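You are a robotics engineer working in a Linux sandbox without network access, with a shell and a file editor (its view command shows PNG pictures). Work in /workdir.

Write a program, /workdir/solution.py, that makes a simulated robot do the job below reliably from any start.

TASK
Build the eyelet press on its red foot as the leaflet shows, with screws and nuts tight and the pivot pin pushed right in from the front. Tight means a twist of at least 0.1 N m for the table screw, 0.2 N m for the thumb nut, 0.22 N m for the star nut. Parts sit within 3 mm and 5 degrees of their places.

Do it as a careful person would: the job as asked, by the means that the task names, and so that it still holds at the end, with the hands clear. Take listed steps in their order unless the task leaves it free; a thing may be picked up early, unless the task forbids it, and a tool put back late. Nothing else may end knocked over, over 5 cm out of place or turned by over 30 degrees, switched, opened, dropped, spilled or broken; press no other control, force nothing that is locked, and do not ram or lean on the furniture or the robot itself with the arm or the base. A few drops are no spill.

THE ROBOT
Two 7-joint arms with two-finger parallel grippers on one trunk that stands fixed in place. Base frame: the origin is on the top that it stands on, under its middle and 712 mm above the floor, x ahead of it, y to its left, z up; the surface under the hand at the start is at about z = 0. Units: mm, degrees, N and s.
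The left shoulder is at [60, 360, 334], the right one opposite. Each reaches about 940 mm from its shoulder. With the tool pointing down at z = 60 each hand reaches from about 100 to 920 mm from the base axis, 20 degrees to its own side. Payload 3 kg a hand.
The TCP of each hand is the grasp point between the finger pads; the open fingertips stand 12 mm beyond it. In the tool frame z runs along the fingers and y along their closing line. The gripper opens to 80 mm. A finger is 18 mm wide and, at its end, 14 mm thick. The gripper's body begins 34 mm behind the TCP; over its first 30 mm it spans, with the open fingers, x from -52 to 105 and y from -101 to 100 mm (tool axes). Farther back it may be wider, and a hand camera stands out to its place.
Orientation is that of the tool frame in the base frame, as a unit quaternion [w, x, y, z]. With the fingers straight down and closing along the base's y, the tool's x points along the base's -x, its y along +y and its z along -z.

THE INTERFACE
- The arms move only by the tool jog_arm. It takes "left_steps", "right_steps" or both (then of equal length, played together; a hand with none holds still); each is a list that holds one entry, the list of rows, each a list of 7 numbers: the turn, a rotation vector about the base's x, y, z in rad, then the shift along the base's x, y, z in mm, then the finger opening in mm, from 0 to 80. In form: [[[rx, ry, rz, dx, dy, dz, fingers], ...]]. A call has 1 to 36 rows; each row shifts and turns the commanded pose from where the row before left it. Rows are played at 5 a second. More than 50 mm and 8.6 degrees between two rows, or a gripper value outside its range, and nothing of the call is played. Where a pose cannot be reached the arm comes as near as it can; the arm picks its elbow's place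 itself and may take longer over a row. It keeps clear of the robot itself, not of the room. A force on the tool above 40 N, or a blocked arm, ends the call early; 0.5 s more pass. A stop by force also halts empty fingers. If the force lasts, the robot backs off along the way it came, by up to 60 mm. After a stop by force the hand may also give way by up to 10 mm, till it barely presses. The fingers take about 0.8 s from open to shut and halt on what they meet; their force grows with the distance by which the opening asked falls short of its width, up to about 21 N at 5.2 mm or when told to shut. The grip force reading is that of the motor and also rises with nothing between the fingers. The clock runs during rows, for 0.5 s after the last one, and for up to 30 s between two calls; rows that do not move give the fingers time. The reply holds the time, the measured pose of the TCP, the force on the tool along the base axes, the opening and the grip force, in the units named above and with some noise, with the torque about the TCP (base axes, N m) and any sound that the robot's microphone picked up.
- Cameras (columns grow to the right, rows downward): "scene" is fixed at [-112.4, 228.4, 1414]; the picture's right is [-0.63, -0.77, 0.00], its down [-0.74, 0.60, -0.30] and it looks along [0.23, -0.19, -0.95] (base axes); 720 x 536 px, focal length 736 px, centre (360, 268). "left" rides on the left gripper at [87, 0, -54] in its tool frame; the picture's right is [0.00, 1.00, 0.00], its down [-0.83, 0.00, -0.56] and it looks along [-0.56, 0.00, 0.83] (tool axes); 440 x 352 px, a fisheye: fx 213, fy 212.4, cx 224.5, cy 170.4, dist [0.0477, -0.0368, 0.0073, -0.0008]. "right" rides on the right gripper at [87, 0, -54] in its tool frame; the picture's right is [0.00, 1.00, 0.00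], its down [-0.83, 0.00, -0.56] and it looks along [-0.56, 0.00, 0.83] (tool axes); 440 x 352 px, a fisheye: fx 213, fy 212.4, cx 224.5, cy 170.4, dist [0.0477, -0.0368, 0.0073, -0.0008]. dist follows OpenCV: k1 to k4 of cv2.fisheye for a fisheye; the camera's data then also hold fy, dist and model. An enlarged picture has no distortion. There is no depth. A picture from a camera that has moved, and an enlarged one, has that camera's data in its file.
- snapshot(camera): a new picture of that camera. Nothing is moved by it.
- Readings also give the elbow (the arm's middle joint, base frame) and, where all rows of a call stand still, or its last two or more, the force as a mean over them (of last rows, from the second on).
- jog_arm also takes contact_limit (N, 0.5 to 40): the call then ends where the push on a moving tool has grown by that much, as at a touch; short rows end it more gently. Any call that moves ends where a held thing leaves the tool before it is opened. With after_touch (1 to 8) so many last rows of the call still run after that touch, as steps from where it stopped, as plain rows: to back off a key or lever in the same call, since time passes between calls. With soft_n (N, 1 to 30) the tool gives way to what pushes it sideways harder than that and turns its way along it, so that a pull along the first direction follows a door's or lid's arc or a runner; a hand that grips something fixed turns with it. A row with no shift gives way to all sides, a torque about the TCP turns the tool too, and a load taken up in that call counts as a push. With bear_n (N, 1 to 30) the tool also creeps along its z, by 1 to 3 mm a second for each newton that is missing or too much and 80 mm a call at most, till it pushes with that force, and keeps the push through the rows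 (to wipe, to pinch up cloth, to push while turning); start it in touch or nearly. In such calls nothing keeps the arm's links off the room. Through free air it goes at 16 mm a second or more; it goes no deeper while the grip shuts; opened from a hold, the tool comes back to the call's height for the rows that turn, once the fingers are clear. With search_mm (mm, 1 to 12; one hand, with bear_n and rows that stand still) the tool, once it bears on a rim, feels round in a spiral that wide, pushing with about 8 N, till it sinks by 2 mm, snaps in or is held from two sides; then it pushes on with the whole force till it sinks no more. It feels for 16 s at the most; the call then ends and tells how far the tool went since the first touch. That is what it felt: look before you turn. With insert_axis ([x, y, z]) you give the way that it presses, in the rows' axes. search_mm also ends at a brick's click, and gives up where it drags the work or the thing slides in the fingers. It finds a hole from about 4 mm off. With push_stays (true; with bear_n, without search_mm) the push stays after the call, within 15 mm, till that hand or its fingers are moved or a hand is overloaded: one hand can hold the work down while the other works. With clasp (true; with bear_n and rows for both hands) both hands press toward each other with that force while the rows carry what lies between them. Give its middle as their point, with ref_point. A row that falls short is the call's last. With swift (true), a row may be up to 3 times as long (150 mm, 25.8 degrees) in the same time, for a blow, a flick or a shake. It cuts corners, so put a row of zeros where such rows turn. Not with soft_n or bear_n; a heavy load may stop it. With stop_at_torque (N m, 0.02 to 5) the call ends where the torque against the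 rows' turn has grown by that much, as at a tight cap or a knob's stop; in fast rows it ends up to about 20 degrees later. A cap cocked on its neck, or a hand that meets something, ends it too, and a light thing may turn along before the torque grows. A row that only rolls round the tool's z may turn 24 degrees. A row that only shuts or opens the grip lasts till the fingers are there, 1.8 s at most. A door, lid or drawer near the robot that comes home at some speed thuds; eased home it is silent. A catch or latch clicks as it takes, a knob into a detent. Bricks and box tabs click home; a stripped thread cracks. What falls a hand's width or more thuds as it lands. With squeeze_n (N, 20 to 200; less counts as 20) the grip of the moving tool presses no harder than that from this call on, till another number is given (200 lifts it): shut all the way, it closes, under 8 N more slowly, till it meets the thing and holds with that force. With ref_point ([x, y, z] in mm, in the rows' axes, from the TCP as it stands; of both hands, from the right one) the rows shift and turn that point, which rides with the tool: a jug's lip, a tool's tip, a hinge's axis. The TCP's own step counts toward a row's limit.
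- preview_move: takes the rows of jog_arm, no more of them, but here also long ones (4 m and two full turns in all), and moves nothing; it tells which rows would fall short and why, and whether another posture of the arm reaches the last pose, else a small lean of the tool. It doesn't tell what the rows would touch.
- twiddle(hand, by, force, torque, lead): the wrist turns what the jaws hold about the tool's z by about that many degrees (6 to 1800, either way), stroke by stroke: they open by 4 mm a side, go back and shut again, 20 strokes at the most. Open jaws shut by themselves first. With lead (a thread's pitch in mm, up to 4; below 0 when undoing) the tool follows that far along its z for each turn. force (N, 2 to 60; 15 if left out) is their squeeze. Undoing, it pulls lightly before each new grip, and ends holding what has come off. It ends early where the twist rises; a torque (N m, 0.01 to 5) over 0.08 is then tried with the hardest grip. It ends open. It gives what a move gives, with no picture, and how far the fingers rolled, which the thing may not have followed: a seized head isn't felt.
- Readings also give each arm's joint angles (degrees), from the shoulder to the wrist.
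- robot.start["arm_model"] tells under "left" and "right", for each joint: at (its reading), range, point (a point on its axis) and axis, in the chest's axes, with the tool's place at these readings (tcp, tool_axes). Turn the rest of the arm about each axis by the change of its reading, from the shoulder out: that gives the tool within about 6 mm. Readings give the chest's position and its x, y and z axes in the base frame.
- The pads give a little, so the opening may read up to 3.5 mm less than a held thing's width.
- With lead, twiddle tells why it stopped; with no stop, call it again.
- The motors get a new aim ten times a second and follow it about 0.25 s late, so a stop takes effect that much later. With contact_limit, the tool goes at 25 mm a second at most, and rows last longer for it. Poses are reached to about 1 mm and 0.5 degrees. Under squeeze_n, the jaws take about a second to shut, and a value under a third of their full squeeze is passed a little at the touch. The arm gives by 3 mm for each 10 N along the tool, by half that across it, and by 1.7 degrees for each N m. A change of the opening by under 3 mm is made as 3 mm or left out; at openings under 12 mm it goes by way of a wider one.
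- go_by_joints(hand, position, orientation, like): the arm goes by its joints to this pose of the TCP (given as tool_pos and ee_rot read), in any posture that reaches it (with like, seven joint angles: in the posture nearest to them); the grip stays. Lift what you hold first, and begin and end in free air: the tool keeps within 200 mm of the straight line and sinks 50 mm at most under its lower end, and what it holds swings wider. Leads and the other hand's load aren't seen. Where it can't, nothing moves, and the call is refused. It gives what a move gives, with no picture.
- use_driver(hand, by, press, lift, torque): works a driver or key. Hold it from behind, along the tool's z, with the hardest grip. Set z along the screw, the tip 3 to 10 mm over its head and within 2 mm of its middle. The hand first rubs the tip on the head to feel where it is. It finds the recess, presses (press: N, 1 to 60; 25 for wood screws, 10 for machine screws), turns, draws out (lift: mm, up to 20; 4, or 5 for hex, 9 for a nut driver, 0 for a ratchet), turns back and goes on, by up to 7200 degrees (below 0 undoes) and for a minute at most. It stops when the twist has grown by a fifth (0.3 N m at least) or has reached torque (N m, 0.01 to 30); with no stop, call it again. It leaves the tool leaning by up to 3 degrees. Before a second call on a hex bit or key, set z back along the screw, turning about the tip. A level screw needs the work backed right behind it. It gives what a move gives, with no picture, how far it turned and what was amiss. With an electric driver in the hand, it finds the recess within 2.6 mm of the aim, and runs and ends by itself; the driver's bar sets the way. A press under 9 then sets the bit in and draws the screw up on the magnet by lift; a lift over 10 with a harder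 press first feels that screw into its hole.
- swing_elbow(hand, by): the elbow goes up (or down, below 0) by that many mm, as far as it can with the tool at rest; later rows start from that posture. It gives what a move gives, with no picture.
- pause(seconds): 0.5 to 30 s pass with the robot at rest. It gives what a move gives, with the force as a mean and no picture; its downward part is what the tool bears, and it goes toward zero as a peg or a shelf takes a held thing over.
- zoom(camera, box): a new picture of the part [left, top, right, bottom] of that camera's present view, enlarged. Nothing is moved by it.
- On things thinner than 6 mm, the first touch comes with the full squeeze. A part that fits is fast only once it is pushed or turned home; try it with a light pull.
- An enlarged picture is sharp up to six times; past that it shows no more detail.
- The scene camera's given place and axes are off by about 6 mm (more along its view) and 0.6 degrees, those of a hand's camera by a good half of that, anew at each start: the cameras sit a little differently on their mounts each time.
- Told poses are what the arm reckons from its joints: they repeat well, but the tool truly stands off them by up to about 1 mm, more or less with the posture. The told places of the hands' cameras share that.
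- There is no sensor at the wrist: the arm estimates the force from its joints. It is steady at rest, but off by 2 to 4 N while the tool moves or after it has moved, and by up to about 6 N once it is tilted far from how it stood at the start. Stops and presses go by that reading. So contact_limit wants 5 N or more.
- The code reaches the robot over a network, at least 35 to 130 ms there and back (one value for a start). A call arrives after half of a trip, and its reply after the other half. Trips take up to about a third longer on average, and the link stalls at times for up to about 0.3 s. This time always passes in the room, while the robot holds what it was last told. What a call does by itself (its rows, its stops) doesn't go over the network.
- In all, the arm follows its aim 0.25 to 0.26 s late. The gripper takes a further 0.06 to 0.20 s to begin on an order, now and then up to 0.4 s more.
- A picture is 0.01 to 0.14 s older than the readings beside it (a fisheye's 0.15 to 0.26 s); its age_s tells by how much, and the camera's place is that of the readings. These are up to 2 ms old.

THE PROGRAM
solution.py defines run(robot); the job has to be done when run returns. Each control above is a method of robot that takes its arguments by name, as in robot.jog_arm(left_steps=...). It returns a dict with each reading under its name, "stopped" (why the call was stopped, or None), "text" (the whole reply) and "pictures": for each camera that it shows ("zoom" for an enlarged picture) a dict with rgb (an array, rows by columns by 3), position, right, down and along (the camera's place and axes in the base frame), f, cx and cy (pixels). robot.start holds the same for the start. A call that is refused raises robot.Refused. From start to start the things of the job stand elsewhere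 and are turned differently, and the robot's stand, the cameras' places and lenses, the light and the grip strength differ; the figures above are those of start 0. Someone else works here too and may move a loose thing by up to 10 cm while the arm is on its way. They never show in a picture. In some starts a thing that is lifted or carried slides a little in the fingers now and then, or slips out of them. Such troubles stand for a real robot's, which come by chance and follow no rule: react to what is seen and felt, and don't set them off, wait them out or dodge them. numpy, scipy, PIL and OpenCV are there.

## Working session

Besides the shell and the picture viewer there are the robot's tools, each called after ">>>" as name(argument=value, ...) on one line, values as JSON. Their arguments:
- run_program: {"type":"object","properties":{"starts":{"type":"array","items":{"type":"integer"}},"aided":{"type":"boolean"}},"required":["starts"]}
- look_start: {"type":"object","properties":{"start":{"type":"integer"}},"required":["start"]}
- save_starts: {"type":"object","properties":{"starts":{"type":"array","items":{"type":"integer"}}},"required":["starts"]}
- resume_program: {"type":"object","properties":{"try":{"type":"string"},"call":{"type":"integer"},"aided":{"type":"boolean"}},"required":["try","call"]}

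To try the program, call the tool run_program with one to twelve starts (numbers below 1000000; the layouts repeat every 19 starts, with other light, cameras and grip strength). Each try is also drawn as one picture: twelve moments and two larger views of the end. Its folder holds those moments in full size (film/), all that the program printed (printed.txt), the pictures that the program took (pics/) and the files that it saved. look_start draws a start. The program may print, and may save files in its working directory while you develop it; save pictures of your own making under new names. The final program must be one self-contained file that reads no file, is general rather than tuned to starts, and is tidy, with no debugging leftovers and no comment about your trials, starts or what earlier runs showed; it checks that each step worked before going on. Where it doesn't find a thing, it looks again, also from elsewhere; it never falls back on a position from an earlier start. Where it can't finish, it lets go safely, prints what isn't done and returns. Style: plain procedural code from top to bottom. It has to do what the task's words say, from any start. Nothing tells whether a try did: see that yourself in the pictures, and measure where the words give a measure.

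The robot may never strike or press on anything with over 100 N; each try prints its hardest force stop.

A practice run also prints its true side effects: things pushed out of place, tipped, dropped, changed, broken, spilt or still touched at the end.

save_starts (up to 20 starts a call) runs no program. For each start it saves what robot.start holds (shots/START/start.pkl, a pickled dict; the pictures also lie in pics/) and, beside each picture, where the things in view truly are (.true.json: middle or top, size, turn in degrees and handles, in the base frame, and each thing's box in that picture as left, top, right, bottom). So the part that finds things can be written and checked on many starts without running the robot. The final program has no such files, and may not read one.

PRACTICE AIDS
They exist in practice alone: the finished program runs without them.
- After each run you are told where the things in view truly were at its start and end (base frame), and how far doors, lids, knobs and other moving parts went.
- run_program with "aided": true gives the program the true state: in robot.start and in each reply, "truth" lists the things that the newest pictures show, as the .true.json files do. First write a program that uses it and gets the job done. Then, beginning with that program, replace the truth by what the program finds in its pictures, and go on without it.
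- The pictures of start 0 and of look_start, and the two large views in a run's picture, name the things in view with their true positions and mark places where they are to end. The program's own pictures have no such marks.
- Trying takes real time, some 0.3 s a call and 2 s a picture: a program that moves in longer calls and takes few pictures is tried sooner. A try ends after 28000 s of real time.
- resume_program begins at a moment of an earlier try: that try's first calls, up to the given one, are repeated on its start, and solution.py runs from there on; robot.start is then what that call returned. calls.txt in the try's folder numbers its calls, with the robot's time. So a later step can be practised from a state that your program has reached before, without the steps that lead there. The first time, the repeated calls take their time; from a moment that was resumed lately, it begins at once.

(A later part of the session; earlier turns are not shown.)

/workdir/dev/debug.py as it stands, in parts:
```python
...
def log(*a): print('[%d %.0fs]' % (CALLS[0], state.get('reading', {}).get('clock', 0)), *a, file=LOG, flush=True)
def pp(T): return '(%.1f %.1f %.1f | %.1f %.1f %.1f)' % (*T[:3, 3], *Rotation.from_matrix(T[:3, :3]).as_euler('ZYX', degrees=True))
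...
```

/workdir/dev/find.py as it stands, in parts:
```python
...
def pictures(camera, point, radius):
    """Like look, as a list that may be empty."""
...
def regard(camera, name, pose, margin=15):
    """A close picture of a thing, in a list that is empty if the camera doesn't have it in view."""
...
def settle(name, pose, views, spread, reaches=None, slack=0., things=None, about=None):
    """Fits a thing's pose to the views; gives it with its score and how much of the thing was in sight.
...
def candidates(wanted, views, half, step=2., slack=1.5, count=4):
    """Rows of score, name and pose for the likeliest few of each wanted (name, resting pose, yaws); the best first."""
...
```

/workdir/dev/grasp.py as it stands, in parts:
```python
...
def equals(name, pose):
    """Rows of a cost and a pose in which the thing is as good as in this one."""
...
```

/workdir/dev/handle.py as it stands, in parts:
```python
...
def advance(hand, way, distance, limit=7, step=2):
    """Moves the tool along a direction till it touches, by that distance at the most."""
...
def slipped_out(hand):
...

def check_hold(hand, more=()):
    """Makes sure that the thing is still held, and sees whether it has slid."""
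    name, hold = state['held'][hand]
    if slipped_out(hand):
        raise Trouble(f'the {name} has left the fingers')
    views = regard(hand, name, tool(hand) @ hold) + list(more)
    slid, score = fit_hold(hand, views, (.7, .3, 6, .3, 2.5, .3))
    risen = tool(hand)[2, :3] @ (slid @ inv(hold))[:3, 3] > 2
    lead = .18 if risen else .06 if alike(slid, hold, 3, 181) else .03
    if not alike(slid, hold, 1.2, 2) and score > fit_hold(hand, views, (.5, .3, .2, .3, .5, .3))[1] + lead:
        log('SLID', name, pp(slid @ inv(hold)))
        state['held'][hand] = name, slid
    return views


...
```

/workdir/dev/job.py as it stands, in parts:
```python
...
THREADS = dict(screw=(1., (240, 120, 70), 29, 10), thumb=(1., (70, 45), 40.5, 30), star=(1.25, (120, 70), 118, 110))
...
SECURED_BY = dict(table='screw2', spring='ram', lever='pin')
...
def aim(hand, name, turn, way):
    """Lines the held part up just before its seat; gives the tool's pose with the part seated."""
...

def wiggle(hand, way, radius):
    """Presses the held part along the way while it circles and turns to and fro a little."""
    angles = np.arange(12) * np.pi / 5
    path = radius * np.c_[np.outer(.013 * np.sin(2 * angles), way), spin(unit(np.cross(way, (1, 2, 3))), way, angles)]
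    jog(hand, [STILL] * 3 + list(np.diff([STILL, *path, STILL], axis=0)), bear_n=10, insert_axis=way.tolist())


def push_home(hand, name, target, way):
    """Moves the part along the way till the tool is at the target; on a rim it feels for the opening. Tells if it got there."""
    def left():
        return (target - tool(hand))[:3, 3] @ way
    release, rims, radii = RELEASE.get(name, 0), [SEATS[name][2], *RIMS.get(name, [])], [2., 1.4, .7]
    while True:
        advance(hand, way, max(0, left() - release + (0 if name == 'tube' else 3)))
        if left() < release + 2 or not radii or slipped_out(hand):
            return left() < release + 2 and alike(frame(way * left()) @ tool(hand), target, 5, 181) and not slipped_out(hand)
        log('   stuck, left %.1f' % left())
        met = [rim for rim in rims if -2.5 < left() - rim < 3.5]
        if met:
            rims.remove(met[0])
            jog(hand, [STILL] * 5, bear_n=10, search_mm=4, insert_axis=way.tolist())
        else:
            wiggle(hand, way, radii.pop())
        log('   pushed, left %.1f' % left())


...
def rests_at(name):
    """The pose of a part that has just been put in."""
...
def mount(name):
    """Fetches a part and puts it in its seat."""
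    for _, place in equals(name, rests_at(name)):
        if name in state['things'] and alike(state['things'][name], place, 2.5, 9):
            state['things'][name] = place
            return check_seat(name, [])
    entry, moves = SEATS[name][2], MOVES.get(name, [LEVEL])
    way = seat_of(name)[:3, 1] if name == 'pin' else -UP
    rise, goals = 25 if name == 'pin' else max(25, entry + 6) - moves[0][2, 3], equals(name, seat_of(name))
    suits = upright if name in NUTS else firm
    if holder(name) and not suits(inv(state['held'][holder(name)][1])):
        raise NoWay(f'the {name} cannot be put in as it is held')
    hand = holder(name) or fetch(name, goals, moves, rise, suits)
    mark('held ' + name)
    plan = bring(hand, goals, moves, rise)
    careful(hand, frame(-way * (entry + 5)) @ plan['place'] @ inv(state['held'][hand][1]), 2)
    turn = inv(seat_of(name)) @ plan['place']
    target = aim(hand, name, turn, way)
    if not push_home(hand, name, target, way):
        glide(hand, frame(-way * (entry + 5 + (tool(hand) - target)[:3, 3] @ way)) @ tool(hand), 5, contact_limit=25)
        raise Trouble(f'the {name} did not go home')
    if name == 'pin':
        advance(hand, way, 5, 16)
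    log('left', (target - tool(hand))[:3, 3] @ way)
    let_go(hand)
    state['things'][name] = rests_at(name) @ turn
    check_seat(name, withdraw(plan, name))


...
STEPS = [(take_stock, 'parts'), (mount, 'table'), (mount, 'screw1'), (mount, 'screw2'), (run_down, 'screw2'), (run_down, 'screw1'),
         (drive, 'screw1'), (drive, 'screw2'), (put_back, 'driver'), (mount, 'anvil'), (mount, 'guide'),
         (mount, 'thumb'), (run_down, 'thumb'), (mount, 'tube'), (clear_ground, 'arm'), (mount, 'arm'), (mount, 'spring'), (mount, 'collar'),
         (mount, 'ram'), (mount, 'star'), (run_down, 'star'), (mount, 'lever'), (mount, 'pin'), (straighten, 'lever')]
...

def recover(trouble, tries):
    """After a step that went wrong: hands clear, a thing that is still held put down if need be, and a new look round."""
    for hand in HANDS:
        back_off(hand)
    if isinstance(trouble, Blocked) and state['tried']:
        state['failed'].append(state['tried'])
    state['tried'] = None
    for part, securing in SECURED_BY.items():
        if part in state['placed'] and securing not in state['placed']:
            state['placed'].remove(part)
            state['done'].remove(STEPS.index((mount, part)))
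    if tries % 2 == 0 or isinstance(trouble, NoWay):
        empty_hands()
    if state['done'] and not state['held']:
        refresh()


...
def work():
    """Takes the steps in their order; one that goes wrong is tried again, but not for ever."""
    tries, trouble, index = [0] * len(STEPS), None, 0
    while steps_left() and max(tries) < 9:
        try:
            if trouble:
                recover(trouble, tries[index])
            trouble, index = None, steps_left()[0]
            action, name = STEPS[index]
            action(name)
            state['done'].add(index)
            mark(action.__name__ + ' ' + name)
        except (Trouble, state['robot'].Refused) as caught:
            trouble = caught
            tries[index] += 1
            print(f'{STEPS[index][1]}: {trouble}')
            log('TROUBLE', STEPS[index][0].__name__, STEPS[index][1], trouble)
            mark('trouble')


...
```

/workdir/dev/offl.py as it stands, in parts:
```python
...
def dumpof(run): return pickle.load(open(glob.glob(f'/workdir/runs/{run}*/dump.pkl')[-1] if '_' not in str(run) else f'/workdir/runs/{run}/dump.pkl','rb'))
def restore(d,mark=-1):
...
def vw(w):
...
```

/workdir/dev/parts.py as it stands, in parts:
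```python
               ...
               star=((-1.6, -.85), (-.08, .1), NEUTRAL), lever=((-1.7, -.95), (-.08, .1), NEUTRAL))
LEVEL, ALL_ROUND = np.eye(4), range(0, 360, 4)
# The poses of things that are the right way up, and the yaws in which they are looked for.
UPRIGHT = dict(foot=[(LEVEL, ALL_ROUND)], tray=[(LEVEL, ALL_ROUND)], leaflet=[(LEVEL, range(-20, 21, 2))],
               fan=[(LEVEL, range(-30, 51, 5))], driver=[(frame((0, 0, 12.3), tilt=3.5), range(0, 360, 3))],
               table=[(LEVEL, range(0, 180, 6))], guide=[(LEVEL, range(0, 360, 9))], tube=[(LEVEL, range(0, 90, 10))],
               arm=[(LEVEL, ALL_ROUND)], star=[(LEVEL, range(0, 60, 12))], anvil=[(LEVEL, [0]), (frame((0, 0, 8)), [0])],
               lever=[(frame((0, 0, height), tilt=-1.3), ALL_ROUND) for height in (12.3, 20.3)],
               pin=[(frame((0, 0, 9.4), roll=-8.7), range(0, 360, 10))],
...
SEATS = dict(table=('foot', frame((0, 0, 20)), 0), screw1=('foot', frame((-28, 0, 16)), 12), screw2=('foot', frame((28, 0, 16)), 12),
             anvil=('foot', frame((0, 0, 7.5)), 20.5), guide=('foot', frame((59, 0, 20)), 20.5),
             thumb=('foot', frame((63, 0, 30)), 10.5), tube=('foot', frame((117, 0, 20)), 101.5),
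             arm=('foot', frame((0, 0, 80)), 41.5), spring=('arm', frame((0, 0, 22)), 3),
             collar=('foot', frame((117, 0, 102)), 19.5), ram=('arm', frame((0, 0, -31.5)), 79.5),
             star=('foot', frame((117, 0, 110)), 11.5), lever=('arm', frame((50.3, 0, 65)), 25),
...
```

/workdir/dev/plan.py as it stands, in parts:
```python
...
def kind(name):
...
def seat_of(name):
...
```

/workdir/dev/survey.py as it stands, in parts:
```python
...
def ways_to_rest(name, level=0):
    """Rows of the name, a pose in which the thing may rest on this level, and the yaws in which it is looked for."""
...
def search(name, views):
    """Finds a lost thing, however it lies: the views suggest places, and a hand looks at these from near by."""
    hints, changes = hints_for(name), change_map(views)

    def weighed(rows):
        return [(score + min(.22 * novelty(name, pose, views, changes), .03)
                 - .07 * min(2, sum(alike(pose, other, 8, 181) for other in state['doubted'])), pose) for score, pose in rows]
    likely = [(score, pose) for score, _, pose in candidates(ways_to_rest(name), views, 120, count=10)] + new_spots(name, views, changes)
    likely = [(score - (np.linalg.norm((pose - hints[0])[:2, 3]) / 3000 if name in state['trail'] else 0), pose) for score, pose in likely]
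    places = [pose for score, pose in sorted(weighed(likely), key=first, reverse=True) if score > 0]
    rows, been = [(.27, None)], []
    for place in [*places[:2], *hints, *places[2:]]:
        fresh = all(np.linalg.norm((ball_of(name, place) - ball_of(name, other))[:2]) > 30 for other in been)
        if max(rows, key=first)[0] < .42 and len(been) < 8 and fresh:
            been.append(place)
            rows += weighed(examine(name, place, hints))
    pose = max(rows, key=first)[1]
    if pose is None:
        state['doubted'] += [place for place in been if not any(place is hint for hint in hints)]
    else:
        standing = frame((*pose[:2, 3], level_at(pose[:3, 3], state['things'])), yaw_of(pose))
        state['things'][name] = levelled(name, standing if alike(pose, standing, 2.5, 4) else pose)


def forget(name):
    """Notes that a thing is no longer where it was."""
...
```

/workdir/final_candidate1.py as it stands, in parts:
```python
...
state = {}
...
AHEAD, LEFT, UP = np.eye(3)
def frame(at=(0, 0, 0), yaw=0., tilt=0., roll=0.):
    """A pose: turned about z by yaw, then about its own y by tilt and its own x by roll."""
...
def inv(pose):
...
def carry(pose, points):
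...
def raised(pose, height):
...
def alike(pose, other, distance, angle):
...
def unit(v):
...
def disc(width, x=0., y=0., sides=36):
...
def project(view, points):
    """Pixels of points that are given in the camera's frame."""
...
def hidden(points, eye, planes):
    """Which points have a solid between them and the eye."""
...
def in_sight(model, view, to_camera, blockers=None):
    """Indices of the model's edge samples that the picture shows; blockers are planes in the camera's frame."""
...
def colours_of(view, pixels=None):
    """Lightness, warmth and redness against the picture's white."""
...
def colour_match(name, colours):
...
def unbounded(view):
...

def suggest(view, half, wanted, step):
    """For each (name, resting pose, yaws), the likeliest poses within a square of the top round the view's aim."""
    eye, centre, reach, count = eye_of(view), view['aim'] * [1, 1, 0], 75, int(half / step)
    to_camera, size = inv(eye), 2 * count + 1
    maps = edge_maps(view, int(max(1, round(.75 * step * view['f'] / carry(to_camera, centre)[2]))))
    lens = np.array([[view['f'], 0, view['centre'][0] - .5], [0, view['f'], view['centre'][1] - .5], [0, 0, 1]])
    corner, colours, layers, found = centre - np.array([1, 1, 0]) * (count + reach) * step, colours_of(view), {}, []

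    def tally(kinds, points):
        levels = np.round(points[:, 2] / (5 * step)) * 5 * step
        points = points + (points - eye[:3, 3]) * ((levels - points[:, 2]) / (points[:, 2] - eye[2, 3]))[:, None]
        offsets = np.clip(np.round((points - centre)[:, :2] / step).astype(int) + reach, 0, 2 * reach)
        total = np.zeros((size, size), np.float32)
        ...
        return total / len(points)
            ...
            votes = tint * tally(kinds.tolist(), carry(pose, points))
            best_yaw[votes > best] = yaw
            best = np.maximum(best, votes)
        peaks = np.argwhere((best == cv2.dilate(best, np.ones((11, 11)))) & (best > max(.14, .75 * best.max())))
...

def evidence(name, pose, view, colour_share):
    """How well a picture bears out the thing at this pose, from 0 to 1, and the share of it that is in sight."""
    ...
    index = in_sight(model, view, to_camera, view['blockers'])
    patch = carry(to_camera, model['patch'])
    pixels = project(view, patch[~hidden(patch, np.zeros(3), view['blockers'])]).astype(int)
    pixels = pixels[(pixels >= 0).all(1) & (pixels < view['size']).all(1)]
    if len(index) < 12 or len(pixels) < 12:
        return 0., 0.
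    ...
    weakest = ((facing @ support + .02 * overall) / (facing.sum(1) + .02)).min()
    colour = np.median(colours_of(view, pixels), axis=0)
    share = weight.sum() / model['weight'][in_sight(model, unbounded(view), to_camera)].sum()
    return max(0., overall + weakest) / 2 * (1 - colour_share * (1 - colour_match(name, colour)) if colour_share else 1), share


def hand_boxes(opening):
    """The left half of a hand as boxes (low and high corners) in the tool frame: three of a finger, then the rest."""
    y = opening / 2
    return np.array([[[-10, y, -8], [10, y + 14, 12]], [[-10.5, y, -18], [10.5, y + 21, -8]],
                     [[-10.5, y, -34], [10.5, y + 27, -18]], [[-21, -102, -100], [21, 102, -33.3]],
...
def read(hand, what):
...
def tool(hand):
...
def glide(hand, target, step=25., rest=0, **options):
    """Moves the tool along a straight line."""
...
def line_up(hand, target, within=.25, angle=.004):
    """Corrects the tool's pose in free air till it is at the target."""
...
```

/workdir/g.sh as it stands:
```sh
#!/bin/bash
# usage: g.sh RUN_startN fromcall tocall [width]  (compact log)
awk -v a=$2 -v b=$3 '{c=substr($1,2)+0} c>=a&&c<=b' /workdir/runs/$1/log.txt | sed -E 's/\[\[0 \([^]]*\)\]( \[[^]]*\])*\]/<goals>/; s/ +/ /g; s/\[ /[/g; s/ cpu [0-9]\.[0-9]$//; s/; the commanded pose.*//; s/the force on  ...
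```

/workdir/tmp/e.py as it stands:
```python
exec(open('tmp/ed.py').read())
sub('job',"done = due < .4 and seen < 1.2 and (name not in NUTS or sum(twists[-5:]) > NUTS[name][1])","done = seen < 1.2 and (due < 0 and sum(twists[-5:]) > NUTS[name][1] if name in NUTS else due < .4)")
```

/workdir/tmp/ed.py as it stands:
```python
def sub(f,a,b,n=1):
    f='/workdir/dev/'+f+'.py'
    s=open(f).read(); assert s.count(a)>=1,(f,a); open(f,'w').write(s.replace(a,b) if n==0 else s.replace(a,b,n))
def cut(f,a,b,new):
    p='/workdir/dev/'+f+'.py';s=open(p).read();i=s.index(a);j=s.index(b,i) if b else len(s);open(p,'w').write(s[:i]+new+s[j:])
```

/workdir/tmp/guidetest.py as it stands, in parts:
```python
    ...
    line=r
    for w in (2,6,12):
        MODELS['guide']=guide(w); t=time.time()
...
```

View /workdir/tmp/a.png

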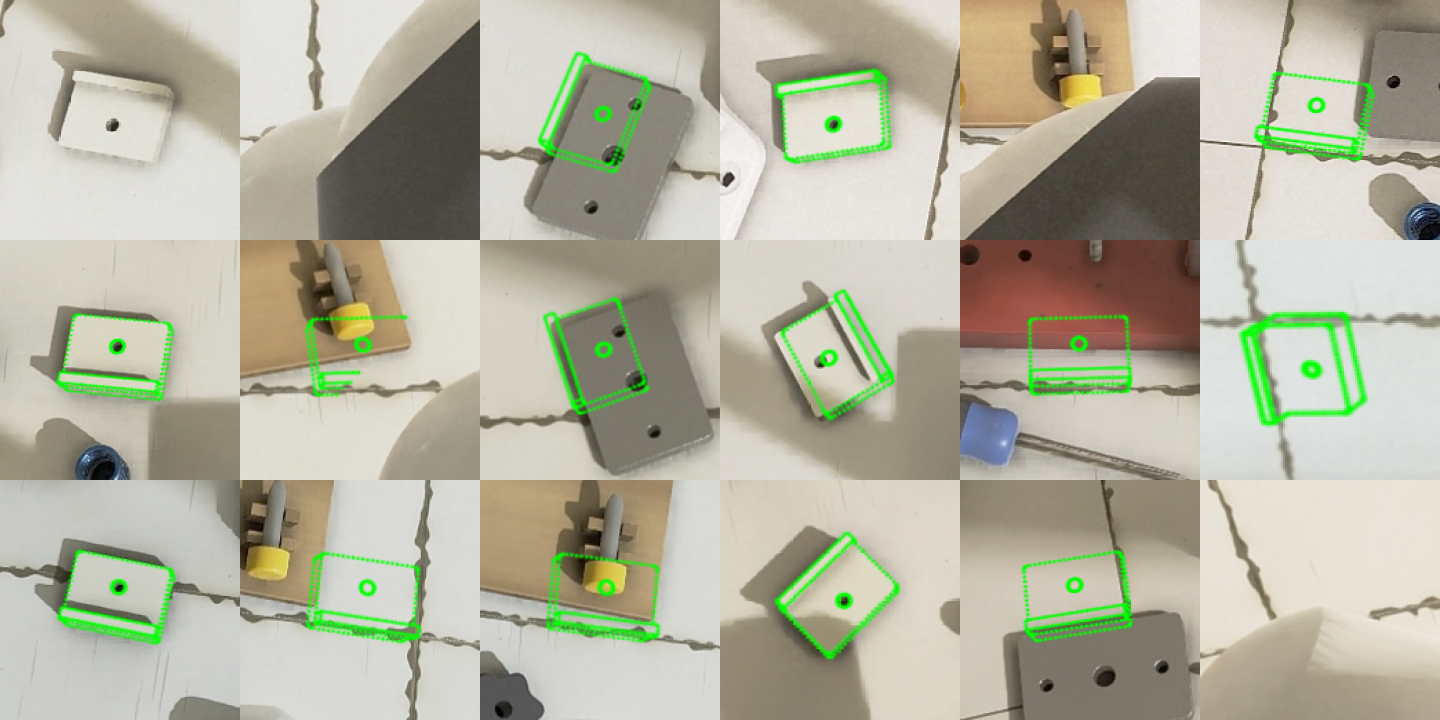

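```bash
cd /workdir && python - <<'E'
exec(open('tmp/ed.py').read())
sub('parts',"""LEVEL, ALL_ROUND =""","""# The guide is as pale as the top, so it is also told by its hole: the middles of the two mouths, and the way along z that they face.
DARK_HOLES = dict(guide=[((4, 0, 10), 1), ((4, 0, 0), -1)])
LEVEL, ALL_ROUND =""")
sub('see',"""def suggest(view""",'''def dark_holes(name, to_camera):
    """The middles of the thing's holes that should show as dark spots."""
    return [np.array(middle) for middle, facing in DARK_HOLES.get(name, ()) if unit(inv(to_camera)[:3, 3] - middle)[2] * facing > .5]


def suggest(view''')
sub('see',"""
    def tally(kinds, points):""","""    maps['dark'] = np.clip(.5 + 2 * cv2.dilate(cv2.blur(colours[..., 0], (31, 31)) - colours[..., 0], np.ones((9, 9))), .5, 1)

    def tally(kinds, points):""")
sub('see',"""            best_yaw[votes > best] = yaw
""","""            for middle in dark_holes(name, to_camera @ pose):
                votes *= tally(['dark'], carry(pose, [middle]))
            best_yaw[votes > best] = yaw
""")
cut('see',"""    colour = np.median(colours_of(view, pixels), axis=0)""",None,"""    colour = np.median(colours_of(view, pixels), axis=0)
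    match = colour_match(name, colour) if colour_share else 1
    for middle in dark_holes(name, to_camera):
        spot = shown_pixels(view, carry(to_camera, middle + disc(3, sides=8) @ np.eye(2, 3)))
        if len(spot) == 8:
            match *= np.clip(.4 + 2.5 * (colour[0] - colours_of(view, spot)[:, 0].min()), .4, 1)
    share = weight.sum() / model['weight'][in_sight(model, unbounded(view), to_camera)].sum()
    return max(0., overall + weakest) / 2 * (1 - colour_share * (1 - match)), share
""")
sub('see',"""    patch = carry(to_camera, model['patch'])
    pixels = project(view, patch[~hidden(patch, np.zeros(3), view['blockers'])]).astype(int)
    pixels = pixels[(pixels >= 0).all(1) & (pixels < view['size']).all(1)]
""","""    pixels = shown_pixels(view, carry(to_camera, model['patch']))
""")
sub('see',"""def evidence(name""",'''def shown_pixels(view, points):
    """The pixels of those points, given in the camera's frame, that are in the picture and not hidden."""
    pixels = project(view, points[~hidden(points, np.zeros(3), view['blockers'])]).astype(int)
    return pixels[(pixels >= 0).all(1) & (pixels < view['size']).all(1)]


def evidence(name''')
s=open('tmp/guidetest.py').read()
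s=s[:s.index("    for w in (2,6,12)")]+'''    for ways,count in (([('guide',*x) for x in UPRIGHT['guide']],4),(ways_to_rest('guide'),10)):
        t=time.time()
        R=candidates(ways,views,120,count=count)
        F=max([(s,pp(p)) for s,_,p in R if not alike(p,T,25,181)],default=(0,''))
        line+=' | true %.2f false %.2f %s (%.0fs)'%(max([s for s,_,p in R if alike(p,T,5,10)],default=0),*F,time.time()-t)
    print(line,flush=True)
'''
open('tmp/guidetest.py','w').write(s)
E
(python tmp/guidetest.py 067_start124 067_start122 067_start123 065_start115 065_start117 062_start108 062_start110 042_start96 062_start111 062_start109 065_start116 &  python tmp/guidetest.py 067_start125 067_start135 067_start140 065_start119 065_start121 062_start112 062_start114 042_start105 062_start113 065_start118 065_start120; wait)
```

```text
067_start124 | true 0.53 false 0.39 (288.8 108.0 -1.8 | 0.6 -0.0 -0.0) (7s) | true 0.53 false 0.48 (291.6 109.1 11.6 | 0.3 14.5 -180.0) (20s)
067_start125 | true 0.70 false 0.38 (288.1 89.0 -0.9 | 1.3 -0.0 -0.0) (7s) | true 0.70 false 0.44 (177.2 -33.9 14.7 | 131.4 -90.0 58.0) (20s)
067_start122 | true 0.62 false 0.49 (289.8 -402.4 -1.3 | 0.9 0.0 0.0) (6s) | true 0.62 false 0.50 (293.2 -508.1 12.7 | 0.1 14.5 180.0) (19s)
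067_start135 | true 0.59 false 0.30 (275.2 -81.8 -1.1 | 179.8 -0.0 0.0) (6s) | true 0.59 false 0.34 (281.3 -452.8 24.2 | -90.3 -0.0 90.0) (20s)
067_start123 | true 0.65 false 0.48 (287.7 -344.7 -0.3 | 0.8 -0.0 0.0) (6s) | true 0.65 false 0.38 (283.3 -504.0 23.1 | -102.9 -0.0 90.0) (20s)
067_start140 | true 0.68 false 0.33 (287.6 -239.2 -0.7 | -0.5 -0.0 0.0) (6s) | true 0.68 false 0.37 (273.2 -267.9 23.8 | 96.8 0.0 90.0) (20s)
065_start115 | true 0.39 false 0.33 (287.1 12.7 -0.9 | 2.5 0.0 0.0) (6s) | true 0.54 false 0.33 (284.5 210.5 23.9 | 102.2 0.0 -90.0) (19s)
065_start119 | true 0.62 false 0.34 (501.3 70.6 -0.0 | -2.3 0.0 0.0) (6s) | true 0.62 false 0.50 (485.2 -173.1 23.5 | -92.4 0.0 -90.0) (20s)
065_start117 | true 0.61 false 0.35 (287.7 22.6 0.8 | 0.5 -0.0 0.0) (6s) | true 0.61 false 0.37 (284.6 -398.4 22.8 | 101.9 -0.0 -90.0) (20s)
065_start121 | true 0.63 false 0.32 (497.1 -322.9 -0.8 | 7.1 -0.0 0.0) (6s) | true 0.63 false 0.37 (286.3 -314.0 21.5 | 97.9 0.0 -90.0) (20s)
062_start112 | true 0.65 false 0.45 (288.0 -330.1 -0.3 | -1.2 0.0 0.0) (4s) | true 0.65 false 0.59 (272.2 -486.4 19.6 | 136.3 -90.0 44.4) (14s)
062_start108 | true 0.65 false 0.35 (478.8 37.7 0.3 | 6.0 0.0 0.0) (6s) | true 0.68 false 0.45 (270.6 528.4 24.5 | 89.7 -0.0 90.0) (20s)
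062_start114 | true 0.62 false 0.45 (289.0 -419.9 0.9 | -0.2 -0.0 0.0) (6s) | true 0.56 false 0.40 (285.6 -376.0 24.0 | 101.3 0.0 -90.0) (20s)
062_start110 | true 0.65 false 0.42 (289.9 -406.2 -0.5 | 0.8 -0.0 0.0) (6s) | true 0.65 false 0.51 (271.5 -346.3 17.4 | 163.0 -90.0 20.5) (19s)
042_start96 | true 0.65 false 0.36 (287.7 1.2 -0.6 | 2.2 0.0 -0.0) (6s) | true 0.65 false 0.34 (274.3 3.2 19.3 | 157.7 90.0 157.9) (18s)
042_start105 | true 0.56 false 0.46 (287.8 106.0 -0.4 | 0.5 -0.0 0.0) (6s) | true 0.56 false 0.48 (291.0 109.6 11.0 | -0.0 14.5 180.0) (21s)
062_start113 | true 0.69 false 0.38 (288.5 -182.2 -2.0 | -0.7 -0.0 -0.0) (6s) | true 0.69 false 0.41 (287.4 -360.1 24.3 | 96.9 0.0 -90.0) (19s)
062_start111 | true 0.64 false 0.42 (287.4 72.3 -0.1 | -1.4 -0.0 -0.0) (6s) | true 0.64 false 0.43 (477.3 193.2 14.2 | -175.6 14.5 -180.0) (20s)
065_start118 | true 0.62 false 0.39 (504.9 -232.0 0.1 | 177.4 0.0 0.0) (6s) | true 0.62 false 0.32 (293.6 237.9 21.0 | -61.1 0.0 90.0) (20s)
062_start109 | true 0.45 false 0.36 (289.0 77.8 0.6 | 0.2 -0.0 0.0) (6s) | true 0.55 false 0.40 (271.2 -253.8 22.4 | 89.4 0.0 90.0) (19s)
065_start120 | true 0.64 false 0.32 (288.9 -285.1 0.3 | 0.7 -0.0 -0.0) (6s) | true 0.64 false 0.55 (497.3 -177.4 23.5 | 89.4 -0.0 90.0) (20s)
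065_start116 | true 0.60 false 0.33 (456.6 -180.5 -0.7 | -178.8 -0.0 0.0) (6s) | true 0.60 false 0.39 (293.4 208.4 13.5 | -92.0 14.5 180.0) (20s)
```

```bash
cd /workdir && cat > tmp/off.py <<'E'
exec(open('dev/offl.py').read())
import warnings; warnings.simplefilter('ignore')
for r in sys.argv[1:]:
    r=glob.glob(f'runs/{r}*')[0][5:]
    d=dumpof(r);restore(d,'take_stock parts');F=d['fits'];line=r
    for i,f in enumerate(F):
        if f[0]=='foot' and F[i-1][0].startswith('screw') and len(f[1])==3:
            n=F[i-1][0];V=[vw(d['views'][k]) for k in f[1]];things=f[4]
            T=things['table'];state['things']=dict(things)
            seen,score,sight=settle('table',T,V,(2,.1,.01,3))
            hole=(f[2]@SEATS[n][1])[:3,3]
            off=carry(seen@inv(T),hole)-(f[3]@SEATS[n][1])[:3,3]
            line+=' | %s c%d off %s %.2f %.2f'%(n,f[5],off[:2],score,sight)
    print(line,flush=True)
E
python tmp/off.py 067_start140 062_start112 062_start114 065_start118 065_start119 067_start122 067_start123 067_start124 067_start125 067_start135 062_start108 062_start109 062_start110 062_start111 042_start103 041_start83 2>&1 | cut -c1-250
```

```text
067_start140 | screw1 c217 off [ 1.03 -0.82] 0.56 1.91 | screw1 c258 off [-2.61  1.07] 0.73 1.82 | screw2 c313 off [-2.85  1.05] 0.67 1.42
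062_start112 | screw1 c285 off [ 0.54 -0.55] 0.71 1.72 | screw2 c328 off [ 0.52 -0.22] 0.71 1.42
062_start114 | screw1 c197 off [-0.47 -0.9 ] 0.69 0.95 | screw2 c227 off [-0.08  1.64] 0.72 1.55
065_start118 | screw1 c189 off [ 0.13 -1.2 ] 0.75 1.92 | screw2 c234 off [ 0.4  -0.84] 0.76 1.37
065_start119 | screw1 c442 off [-0.13  0.26] 0.69 2.09 | screw2 c1911 off [0.31 0.84] 0.68 0.91
067_start122 | screw1 c192 off [-0.26 -0.12] 0.73 1.88 | screw2 c227 off [-0.31  0.09] 0.79 1.34
067_start123 | screw1 c195 off [0.67 0.74] 0.62 1.88 | screw2 c229 off [0.12 0.86] 0.70 1.55
067_start124 | screw1 c187 off [0.41 1.23] 0.69 1.82 | screw2 c229 off [0.07 0.78] 0.67 1.62
067_start125 | screw1 c192 off [-0.75  0.45] 0.76 1.97 | screw2 c227 off [-0.    0.99] 0.55 1.16
067_start135 | screw1 c206 off [0.89 0.27] 0.60 1.28 | screw2 c238 off [0.78 0.36] 0.71 1.55
062_start108 | screw1 c423 off [ 0.96 -0.11] 0.72 1.98 | screw2 c459 off [0.58 0.26] 0.72 1.45
062_start109 | screw1 c505 off [0.51 0.6 ] 0.66 1.96 | screw2 c545 off [0.51 1.26] 0.68 1.46
062_start110 | screw1 c195 off [1.27 0.1 ] 0.69 1.93 | screw2 c231 off [ 1.12 -0.14] 0.67 1.28
062_start111 | screw1 c282 off [0.21 1.26] 0.51 1.88 | screw2 c319 off [-0.02  0.83] 0.53 1.50
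042_start103 | screw1 c272 off [-0.11 -0.11] 0.68 1.34 | screw2 c685 off [ 0.03 -0.27] 0.66 2.20
041_start83 | screw1 c223 off [-0.12 -0.29] 0.72 1.88 | screw1 c247 off [ 2.08 -0.66] 0.63 1.20 | screw2 c280 off [ 1.16 -0.09] 0.65 1.26
```

```bash
cd /workdir && python - <<'E'
exec(open('tmp/ed.py').read())
sub('job',"""def wiggle(hand""",'''def lead_in(hand, name, target):
    """Sets a screw's tip into the hole of the loose table, and with it draws that hole over the one in the foot."""
    table, hole = state['things']['table'], seat_of(name)[:3, 3]
    seen, score, _ = settle('table', table, pictures(hand, hole + 12 * UP, 50) + regard(hand, 'table', table), (2, .1, .01, 3))
    off = (carry(seen @ inv(table), hole) - (target @ state['held'][hand][1])[:3, 3]) * [1, 1, 0]
    log('   off', off)
    if score > .3 and .6 < np.linalg.norm(off) < 7:
        line_up(hand, frame(off + 16 * UP) @ target)
        if not advance(hand, -UP, 9):
            glide(hand, raised(target, 7), .7, 2, contact_limit=8)


def wiggle(hand''')
sub('job',"""    target = aim(hand, name, turn, way)
    if not push_home(hand, name, target, way):
        glide(hand, frame(-way * (entry + 5 + (tool(hand) - target)[:3, 3] @ way)) @ tool(hand), 5, contact_limit=25)
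""","""    target = aim(hand, name, turn, way)
    if kind(name) == 'screw':
        lead_in(hand, name, target)
    if not push_home(hand, name, target, way):
        glide(hand, frame(-way * (entry + 5 + (tool(hand) - target)[:3, 3] @ way)) @ tool(hand), 5, 2, contact_limit=25)
        check_hold(hand, pressed=True)
""")
sub('job',"""        if left() < release + 2 or not radii or slipped_out(hand):
""","""        astray = left() > SEATS[name][2] - 3 and not alike(frame(way * left()) @ tool(hand), target, 3.5, 181) and SEATS[name][2] not in rims
        if left() < release + 2 or astray or not radii or slipped_out(hand):
""")
sub('handle',"""def check_hold(hand, more=()):
    \"\"\"Makes sure that the thing is still held, and sees whether it has slid.\"\"\"""","""def check_hold(hand, more=(), pressed=False):
    \"\"\"Makes sure that the thing is still held, and sees whether it has slid; it hardly slides up unless it was pressed on something.\"\"\"""")
sub('handle',"lead = .18 if risen else","lead = .18 if risen and not pressed else")
sub('job',"""    for _, place in equals(name, rests_at(name)):
        if name in state['things'] and alike(state['things'][name], place, 2.5, 9):
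            state['things'][name] = place
""","""    for sunk, (_, place) in product(range(7 if kind(name) in THREADS else 1), equals(name, rests_at(name))):
        if name in state['things'] and alike(state['things'][name], raised(place, -sunk), 2.5, 9):
            state['things'][name] = raised(place, -sunk)
""")
cut('job',"    for part, securing in SECURED_BY.items():","    if tries % 2 == 0 or","""    for part in list(state['placed']):
        stubborn = step == (run_down, part) and tries % 2 == 0
        if stubborn or SECURED_BY.get(part, part) not in state['placed']:
            state['placed'].remove(part)
            state['done'].remove(STEPS.index((mount, part)))
        if stubborn:
            forget(part)
""")
sub('job',"def recover(trouble, tries):","def recover(step, trouble, tries):")
sub('job',"recover(trouble, tries[index])","recover(STEPS[index], trouble, tries[index])")
sub('survey',"""        state['doubted'] += [place for place in been if not any(place is hint for hint in hints)]
""","""        state['doubted'] += [place for place in been if not any(place is hint for hint in hints)]
        if name not in state['homes']:
            state['first seen'].pop(name, None)
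""")
E
cat res.sh; grep -n "first seen" dev/*.py
```

```text
#!/bin/bash
# usage: res.sh RUN MARK module   -> builds solution.py that resumes from that mark
cd /workdir
python - "$1" "$2" <<'P'
exec(open('dev/offl.py').read())
import zlib,base64
r=glob.glob(f'runs/{sys.argv[1]}*')[0];d=pickle.load(open(r+'/dump.pkl','rb'))
m=[x for x in d['marks'] if x[0]==sys.argv[2] and x[1]<=int(os.environ.get('BY',1e9))][-1]
restore(d);sc=[w for w in d['views'] if w['camera']=='scene' and tuple(w['aim']) in {tuple(c) for c in CELLS}]
m[2]['first map']=np.float16(top_map([vw(w) for w in sc if w['call']<sc[0]['call']+25]))
open('dev/blob.py','w').write('FIRST_CALL = %d\nBLOB = %r\n'%(m[1],base64.b64encode(zlib.compress(pickle.dumps(m[2])))))
print('try',r[5:],'call',m[1])
P
./mk.sh debug blob $3
dev/change.py:41:        if shown.mean() > .3 and not alike(pose, state['first seen'].get(name, pose), 5, 181):
dev/change.py:48:    before, now, known = state['first seen'], all_things(), np.zeros(changes.shape, np.uint8)
dev/drive.py:107:    strayed = (state['first seen'].get(name, home) - home)[:3, 3] * [1, 1, 0]
dev/survey.py:143:    state['first seen'] = dict(things)
dev/survey.py:226:            state['first seen'].pop(name, None)
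```

```bash
cd /workdir && BY=210 ./res.sh 067_start140 "held screw1" "step t2" && echo "ONLY = [0,1,2,3]" >> solution.py
```

```text
try 067_start140 call 208
2570 /workdir/solution.py
```

>>> resume_program(try="067_start140", call=208)

```text
start 140: the program ran to its end; ended at 1253 s after 881 calls; force stops 0; side effects: none; picture: runs/068_start140/film.png
truly, at the start (base frame, mm): press table middle [306.0, 123.0, 4.0], turned -97.0 degrees; eyelet anvil middle [437.0, -103.0, 17.0], turned 62.0 degrees; edge guide middle [462.0, 155.0, 9.0], turned -172.0 degrees; spacer tube middle [151.0, 104.0, 30.0], turned 9.0 degrees; press arm middle [385.0, 107.0, 39.0], turned 101.0 degrees; clamp collar middle [217.0, 121.0, 4.0], turned -144.0 degrees; return spring middle [185.0, 238.0, 13.0], turned 52.0 degrees; press ram middle [422.0, -403.0, 52.0], turned -85.0 degrees; press lever middle [454.0, -466.0, 11.0], turned 8.0 degrees; pivot pin middle [326.0, -409.0, 20.0], turned -85.0 degrees; table screw middle [409.0, -259.0, 19.0], turned -85.0 degrees; table screw middle [413.0, -301.0, 19.0], turned -85.0 degrees; thumb nut middle [109.0, -228.0, 8.0], turned -93.0 degrees; star nut middle [218.0, -350.0, 8.0], turned -94.0 degrees; desk fan plug middle [685.0, 130.0, 160.0], turned -90.0 degrees; desk fan vanes middle [414.0, 344.0, 265.0], turned to 0.0 degrees (shut 0.0, open 180.0)
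truly, at the end (base frame, mm): press table middle [322.0, -32.0, 24.0], turned -113.0 degrees; eyelet anvil middle [437.0, -103.0, 17.0], turned 62.0 degrees; edge guide middle [462.0, 155.0, 9.0], turned -172.0 degrees; spacer tube middle [151.0, 104.0, 30.0], turned 9.0 degrees; press arm middle [441.0, 20.0, 39.0], turned 90.0 degrees; clamp collar middle [217.0, 121.0, 4.0], turned -144.0 degrees; return spring middle [185.0, 238.0, 13.0], turned 52.0 degrees; press ram middle [422.0, -402.0, 52.0], turned -85.0 degrees; press lever middle [454.0, -466.0, 11.0], turned 8.0 degrees; pivot pin middle [327.0, -409.0, 20.0], turned -84.0 degrees; table screw middle [334.0, -7.0, 27.0], turned -48.0 degrees; table screw middle [364.0, 81.0, 4.0], turned -125.0 degrees; thumb nut middle [109.0, -228.0, 8.0], turned -93.0 degrees; star nut middle [218.0, -350.0, 8.0], turned -94.0 degrees; desk fan plug middle [685.0, 130.0, 160.0], turned -90.0 degrees; desk fan cord middle [637.0, 215.0, 25.0]
truly, parts that move: desk fan vanes turns from 0 (shut) to 180 (open) degrees: 0 at the start, 0 to 0 on the way, 0 at the end; desk fan speed dial turns from 0 (shut) to 120 (open) degrees: 0 at the start, 0 to 0 on the way, 0 at the end; heel strap turns from 0 (shut) to 150 (open) degrees: 0 at the start, 0 to 0 on the way, 0 at the end; heel strap turns from 0 (shut) to 150 (open) degrees: 0 at the start, 0 to 0 on the way, 0 at the end; heel strap turns from 0 (shut) to 150 (open) degrees: 0 at the start, 0 to 0 on the way, 0 at the end
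screw2: the screw2 did not go home
table: the table is not in its seat
table: the table is not to be found
table: the table is not to be found
table: the table is not to be found
table: the table is not to be found
table: no free way for the left arm
table: no free way for the left arm
table: no free way for the left arm
table: no free way for the left arm
while clearing up: no free way for the left arm
not done: mount table
not done: mount screw2
END [1, 3]
```

```bash
cd /workdir; ./g.sh 068_start140 200 900 230 | grep -v "found" | head -120
```

```text
[208 259s] MARK held screw1
[212 264s] fit screw1 [0] hold d [0.06 0.06 0.11] [-0.01 0.13 0 ] score 0.46 sight 0.45
[213 269s] bring left <24> 25.00 -> <left tilt 0 cost 1 0 wait -45 at (334.0 -7.5 43.6 | 0.1 0 0.0) top [334. -7. 169.]>
[216 270s] fit screw1 [2] hold d [-0.08 0.01 -0.05] [0. -0.18 0 ] score 0.43 sight 0.45
[216 270s] fit screw1 [1, 2] hold d [-0.05 0.02 0 ] [0. -0.01 0 ] score 0.47 sight 0.90
[217 270s] fit foot [1, 2, 3] d [-0.86 0.42 0 ] [0. 0 -0.26] score 0.57 sight 0.58
[223 277s] aim left screw1 (0.0 0 0.0 | 90.0 0 0.0) [0 0 -1.] -> (333.3 -7.1 43.6 | 179.8 0 180.0)
[225 277s] fit table [4, 5] d [-0.07 -0.28 0.01] [0 0 -0.14] score 0.54 sight 1.24
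[225 277s] off [0.74 -0.7 0 ]
[234 289s] > jog_arm stopped in row 4 (left hand): contact
[234 289s] stuck, left 3.5
[235 293s] pushed, left 3.5
[236 294s] > jog_arm stopped in row 3 (left hand): contact
[236 294s] stuck, left 3.2
[237 298s] pushed, left 2.7
[238 299s] > jog_arm stopped in row 3 (left hand): contact
[238 299s] stuck, left 2.9
[239 302s] pushed, left -1.7
[240 304s] > jog_arm stopped in row 2 (left hand): contact
[240 304s] push_home left screw1 (333.3 -7.1 43.6 | 179.8 0 180.0) [0 0 -1.] -> True
[240 304s] left -1.7027765859140658
[245 312s] fit screw1 [6, 7] d [-0.12 0.59 -0.24] [-0.18 -0.16 0.01] score 0.42 sight 1.15
[245 312s] MARK mount screw1
[245 312s] plan_move screw2 <24> 25.00  36 -> <left tilt 0 cost 1 1 wait -45 at (412.5 -301.2 35.0 | 35.2 0 0) top [412. -301. 160.]>
[250 319s] fit screw2 [8] d [-0.45 0.13 0 ] [0 0 0] score 0.61 sight 0.62
[252 324s] fit screw2 [9] d [-0.6 0.48 0 ] [0. 0 0.] score 0.53 sight 0.63
[256 330s] fit screw2 [10] hold d [0.17 0.08 0 ] [-0.01 0 0 ] score 0.35 sight 0.22
[258 336s] take screw2 <left tilt 0 cost 1 1 wait -45 at (412.5 -301.2 35.0 | 35.2 0 0) top [412. -301. 160.]> -> None
[258 336s] MARK held screw2
[262 342s] fit screw2 [11] hold d [0.06 0.05 -0.36] [-0.01 0.12 0 ] score 0.40 sight 0.45
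[263 347s] bring left <24> 25.00 -> <left tilt -0 cost 1 0 wait -45 at (333.6 -63.1 43.9 | -59.9 0 0) top [334. -63. 169.]>
[266 348s] fit screw2 [13] hold d [0.06 0.03 -0.8 ] [-0.01 0.12 0 ] score 0.46 sight 0.45
[266 348s] fit screw2 [12, 13] hold d [0.11 -0.05 0 ] [0.01 0 0. ] score 0.39 sight 0.90
[267 348s] fit foot [12, 13, 14] d [-0.13 0.14 0.01] [0 0 -0.2] score 0.43 sight 0.29
[273 355s] aim left screw2 (0.0 0 0.0 | 30.0 0 0.0) [0 0 -1.] -> (333.5 -63.1 43.9 | 119.9 0 180.0)
[275 355s] fit table [15, 16] d [1.16 0.29 0 ] [0 0 1.18] score 0.09 sight 1.14
[275 355s] off [1.96 0.16 0 ]
[276 357s] > jog_arm stopped in row 6 (left hand): contact
[276 357s] stuck, left 11.5
[277 374s] > jog_arm the left tool went since the first touch: [-0.1, 0.5, -0.4]
[277 374s] pushed, left 11.0
[278 376s] > jog_arm stopped in row 3 (left hand): contact
[278 376s] stuck, left 10.9
[279 379s] pushed, left 10.9
[280 380s] > jog_arm stopped in row 3 (left hand): contact
[280 380s] stuck, left 10.8
[281 384s] pushed, left 10.6
[282 385s] > jog_arm stopped in row 3 (left hand): contact
[282 385s] stuck, left 10.5
[283 389s] pushed, left 10.1
[284 390s] > jog_arm stopped in row 3 (left hand): contact
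[284 390s] push_home left screw2 (333.5 -63.1 43.9 | 119.9 0 180.0) [0 0 -1.] -> False
[286 392s] fit screw2 [17] hold d [-0.02 -0.01 0.32] [0.01 -0.05 0 ] score 0.35 sight 0.45
[286 392s] TROUBLE mount screw2 the screw2 did not go home
[298 412s] fit table [18, 19] d [0.59 0.58 0.68] [0.5 -0.19 0.84] score 0.08 sight 1.77
[298 412s] TROUBLE mount table the table is not in its seat
[305 428s] fit screw2 [20] hold d [-0.05 -0.07 0.04] [0.02 -0.12 0 ] score 0.38 sight 0.45
[306 434s] bring left <64> -> <left tilt -0 cost 42 0 wait -45 at (359.7 80.2 27.9 | -45.0 0 0) top [360. 80. 173.]>
[307 438s] > jog_arm stopped in row 16 (left hand): contact
[312 448s] fit screw2 [21, 22] d [-0.06 3.55 -0.01] [0 0 -0.03] score 0.27 sight 2.00
[312 448s] set_down left <64> -> None
[398 482s] MARK search table
[419 523s] EXAMINE table [629.3 139.64 1.45] views 92 94 0.23 (639.2 151.1 0 | -0.1 0 0.0) 0.22 (628.2 138.6 0 | 89.7 0 0)
[437 552s] EXAMINE table [228.69 -180.46 3.22] views 95 97 0.11 (229.4 -181.2 0 | -0.2 0 0) 0.10 (229.4 -184.2 0 | 176.8 0 0)
[450 575s] EXAMINE table [333.85 -35.47 24. ] views 98 100 0.13 (334.4 -34.6 20.0 | -88.6 0 0.0) 0.12 (334.2 -35.0 20.0 | -88.6 0 0.0)
[463 599s] EXAMINE table [306.02 122.82 4.05] views 101 103 0.11 (312.6 93.1 0 | 3.3 0 0) 0.04 (299.8 137.4 0 | 90.3 0 0)
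[478 628s] EXAMINE table [65.36 -262.84 4.11] views 104 104 0.13 (65.0 -263.5 0.1 | 18.8 0 0) 0.05 (47.2 -283.5 0 | 108.7 0 0.0)
[488 642s] EXAMINE table [175.66 -22. 2.28] views 105 107 0.16 (177.1 -21.9 0 | 101.4 0 0.0) 0.16 (185.1 -62.4 0 | 101.5 0 0)
[503 671s] EXAMINE table [312.61 -212.68 4.46] views 108 110 0.11 (267.9 -202.9 0 | 100.8 0 0.0) 0.08 (290.9 -175.7 20.0 | 1.4 0 0)
[524 710s] EXAMINE table [21.79 -683.45 3.76] views 111 113 0.19 (9.0 -684.2 0 | 172.8 0 0) 0.16 (-10.0 -698.4 0 | 37.8 0 0)
[524 710s] RESULT table False
[612 742s] MARK search table
[629 776s] EXAMINE table [490.87 29.96 4.31] views 188 190 0.21 (504.7 30.7 27.7 | 94.0 0 0) 0.19 (536.9 75.8 27.7 | 31.5 0 0.0)
[652 818s] EXAMINE table [628.77 140.36 1.53] views 191 193 0.23 (639.7 151.3 0 | -0.3 0 0.0) 0.22 (626.5 138.4 0 | 89.6 0 0)
[667 843s] EXAMINE table [333.85 -35.47 24. ] views 194 196 0.12 (334.6 -34.4 20.0 | -88.3 0 0.0) 0.12 (334.6 -34.5 20.0 | -88.3 0 0.0)
[680 866s] EXAMINE table [306.02 122.82 4.05] views 197 199 0.12 (309.8 82.3 0 | 19.7 0 0) 0.10 (298.4 86.4 0 | 89.4 0 0)
[683 875s] EXAMINE table [31.83 -275.18 1.78] views 200 199
[695 896s] EXAMINE table [229.92 -127.87 1.9 ] views 200 202 0.12 (229.3 -128.8 0 | -0.2 0 0) 0.10 (266.3 -116.9 0 | 89.9 0 0)
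[710 920s] EXAMINE table [246.86 549.67 0.58] views 203 205 0.21 (244.9 551.1 0 | 89.6 0 0.0) 0.14 (246.1 592.6 0 | 89.6 0 0)
[711 924s] EXAMINE table [60.54 -264.95 1.56] views 206 205
[711 924s] RESULT table False
[798 954s] MARK search table
[808 974s] EXAMINE table [174.8 -19.83 4.19] views 280 282 0.19 (185.2 -62.3 0 | 101.4 0 0) 0.17 (184.3 -49.3 0 | 97.5 0 0)
[832 1014s] EXAMINE table [640.22 150.76 4.02] views 283 285 0.21 (639.0 151.5 0 | -0.2 0 0) 0.21 (640.8 151.3 4.5 | -0.4 -1.7 3.8)
[842 1028s] EXAMINE table [333.85 -35.47 24. ] views 286 288 0.12 (334.4 -34.9 20.0 | -88.5 0 0.0) 0.12 (334.4 -34.9 20.0 | -88.5 0 0.0)
[855 1050s] EXAMINE table [306.02 122.82 4.05] views 289 291 0.10 (312.9 94.1 0 | 1.5 0 0) 0.09 (298.5 86.9 0 | 89.2 0 0)
[858 1059s] EXAMINE table [29.96 -275.73 4.38] views 292 291
[870 1082s] EXAMINE table [228.82 -128.6 0.83] views 292 294 0.14 (229.3 -128.4 0 | -0.5 0 0) 0.13 (232.6 -126.0 0 | -0.7 0 0.0)
[888 1112s] EXAMINE table [230.54 -183.17 2.08] views 295 297 0.10 (229.2 -181.0 0 | -0.2 0 0) 0.09 (229.8 -183.9 0 | -1.2 0 0)
```

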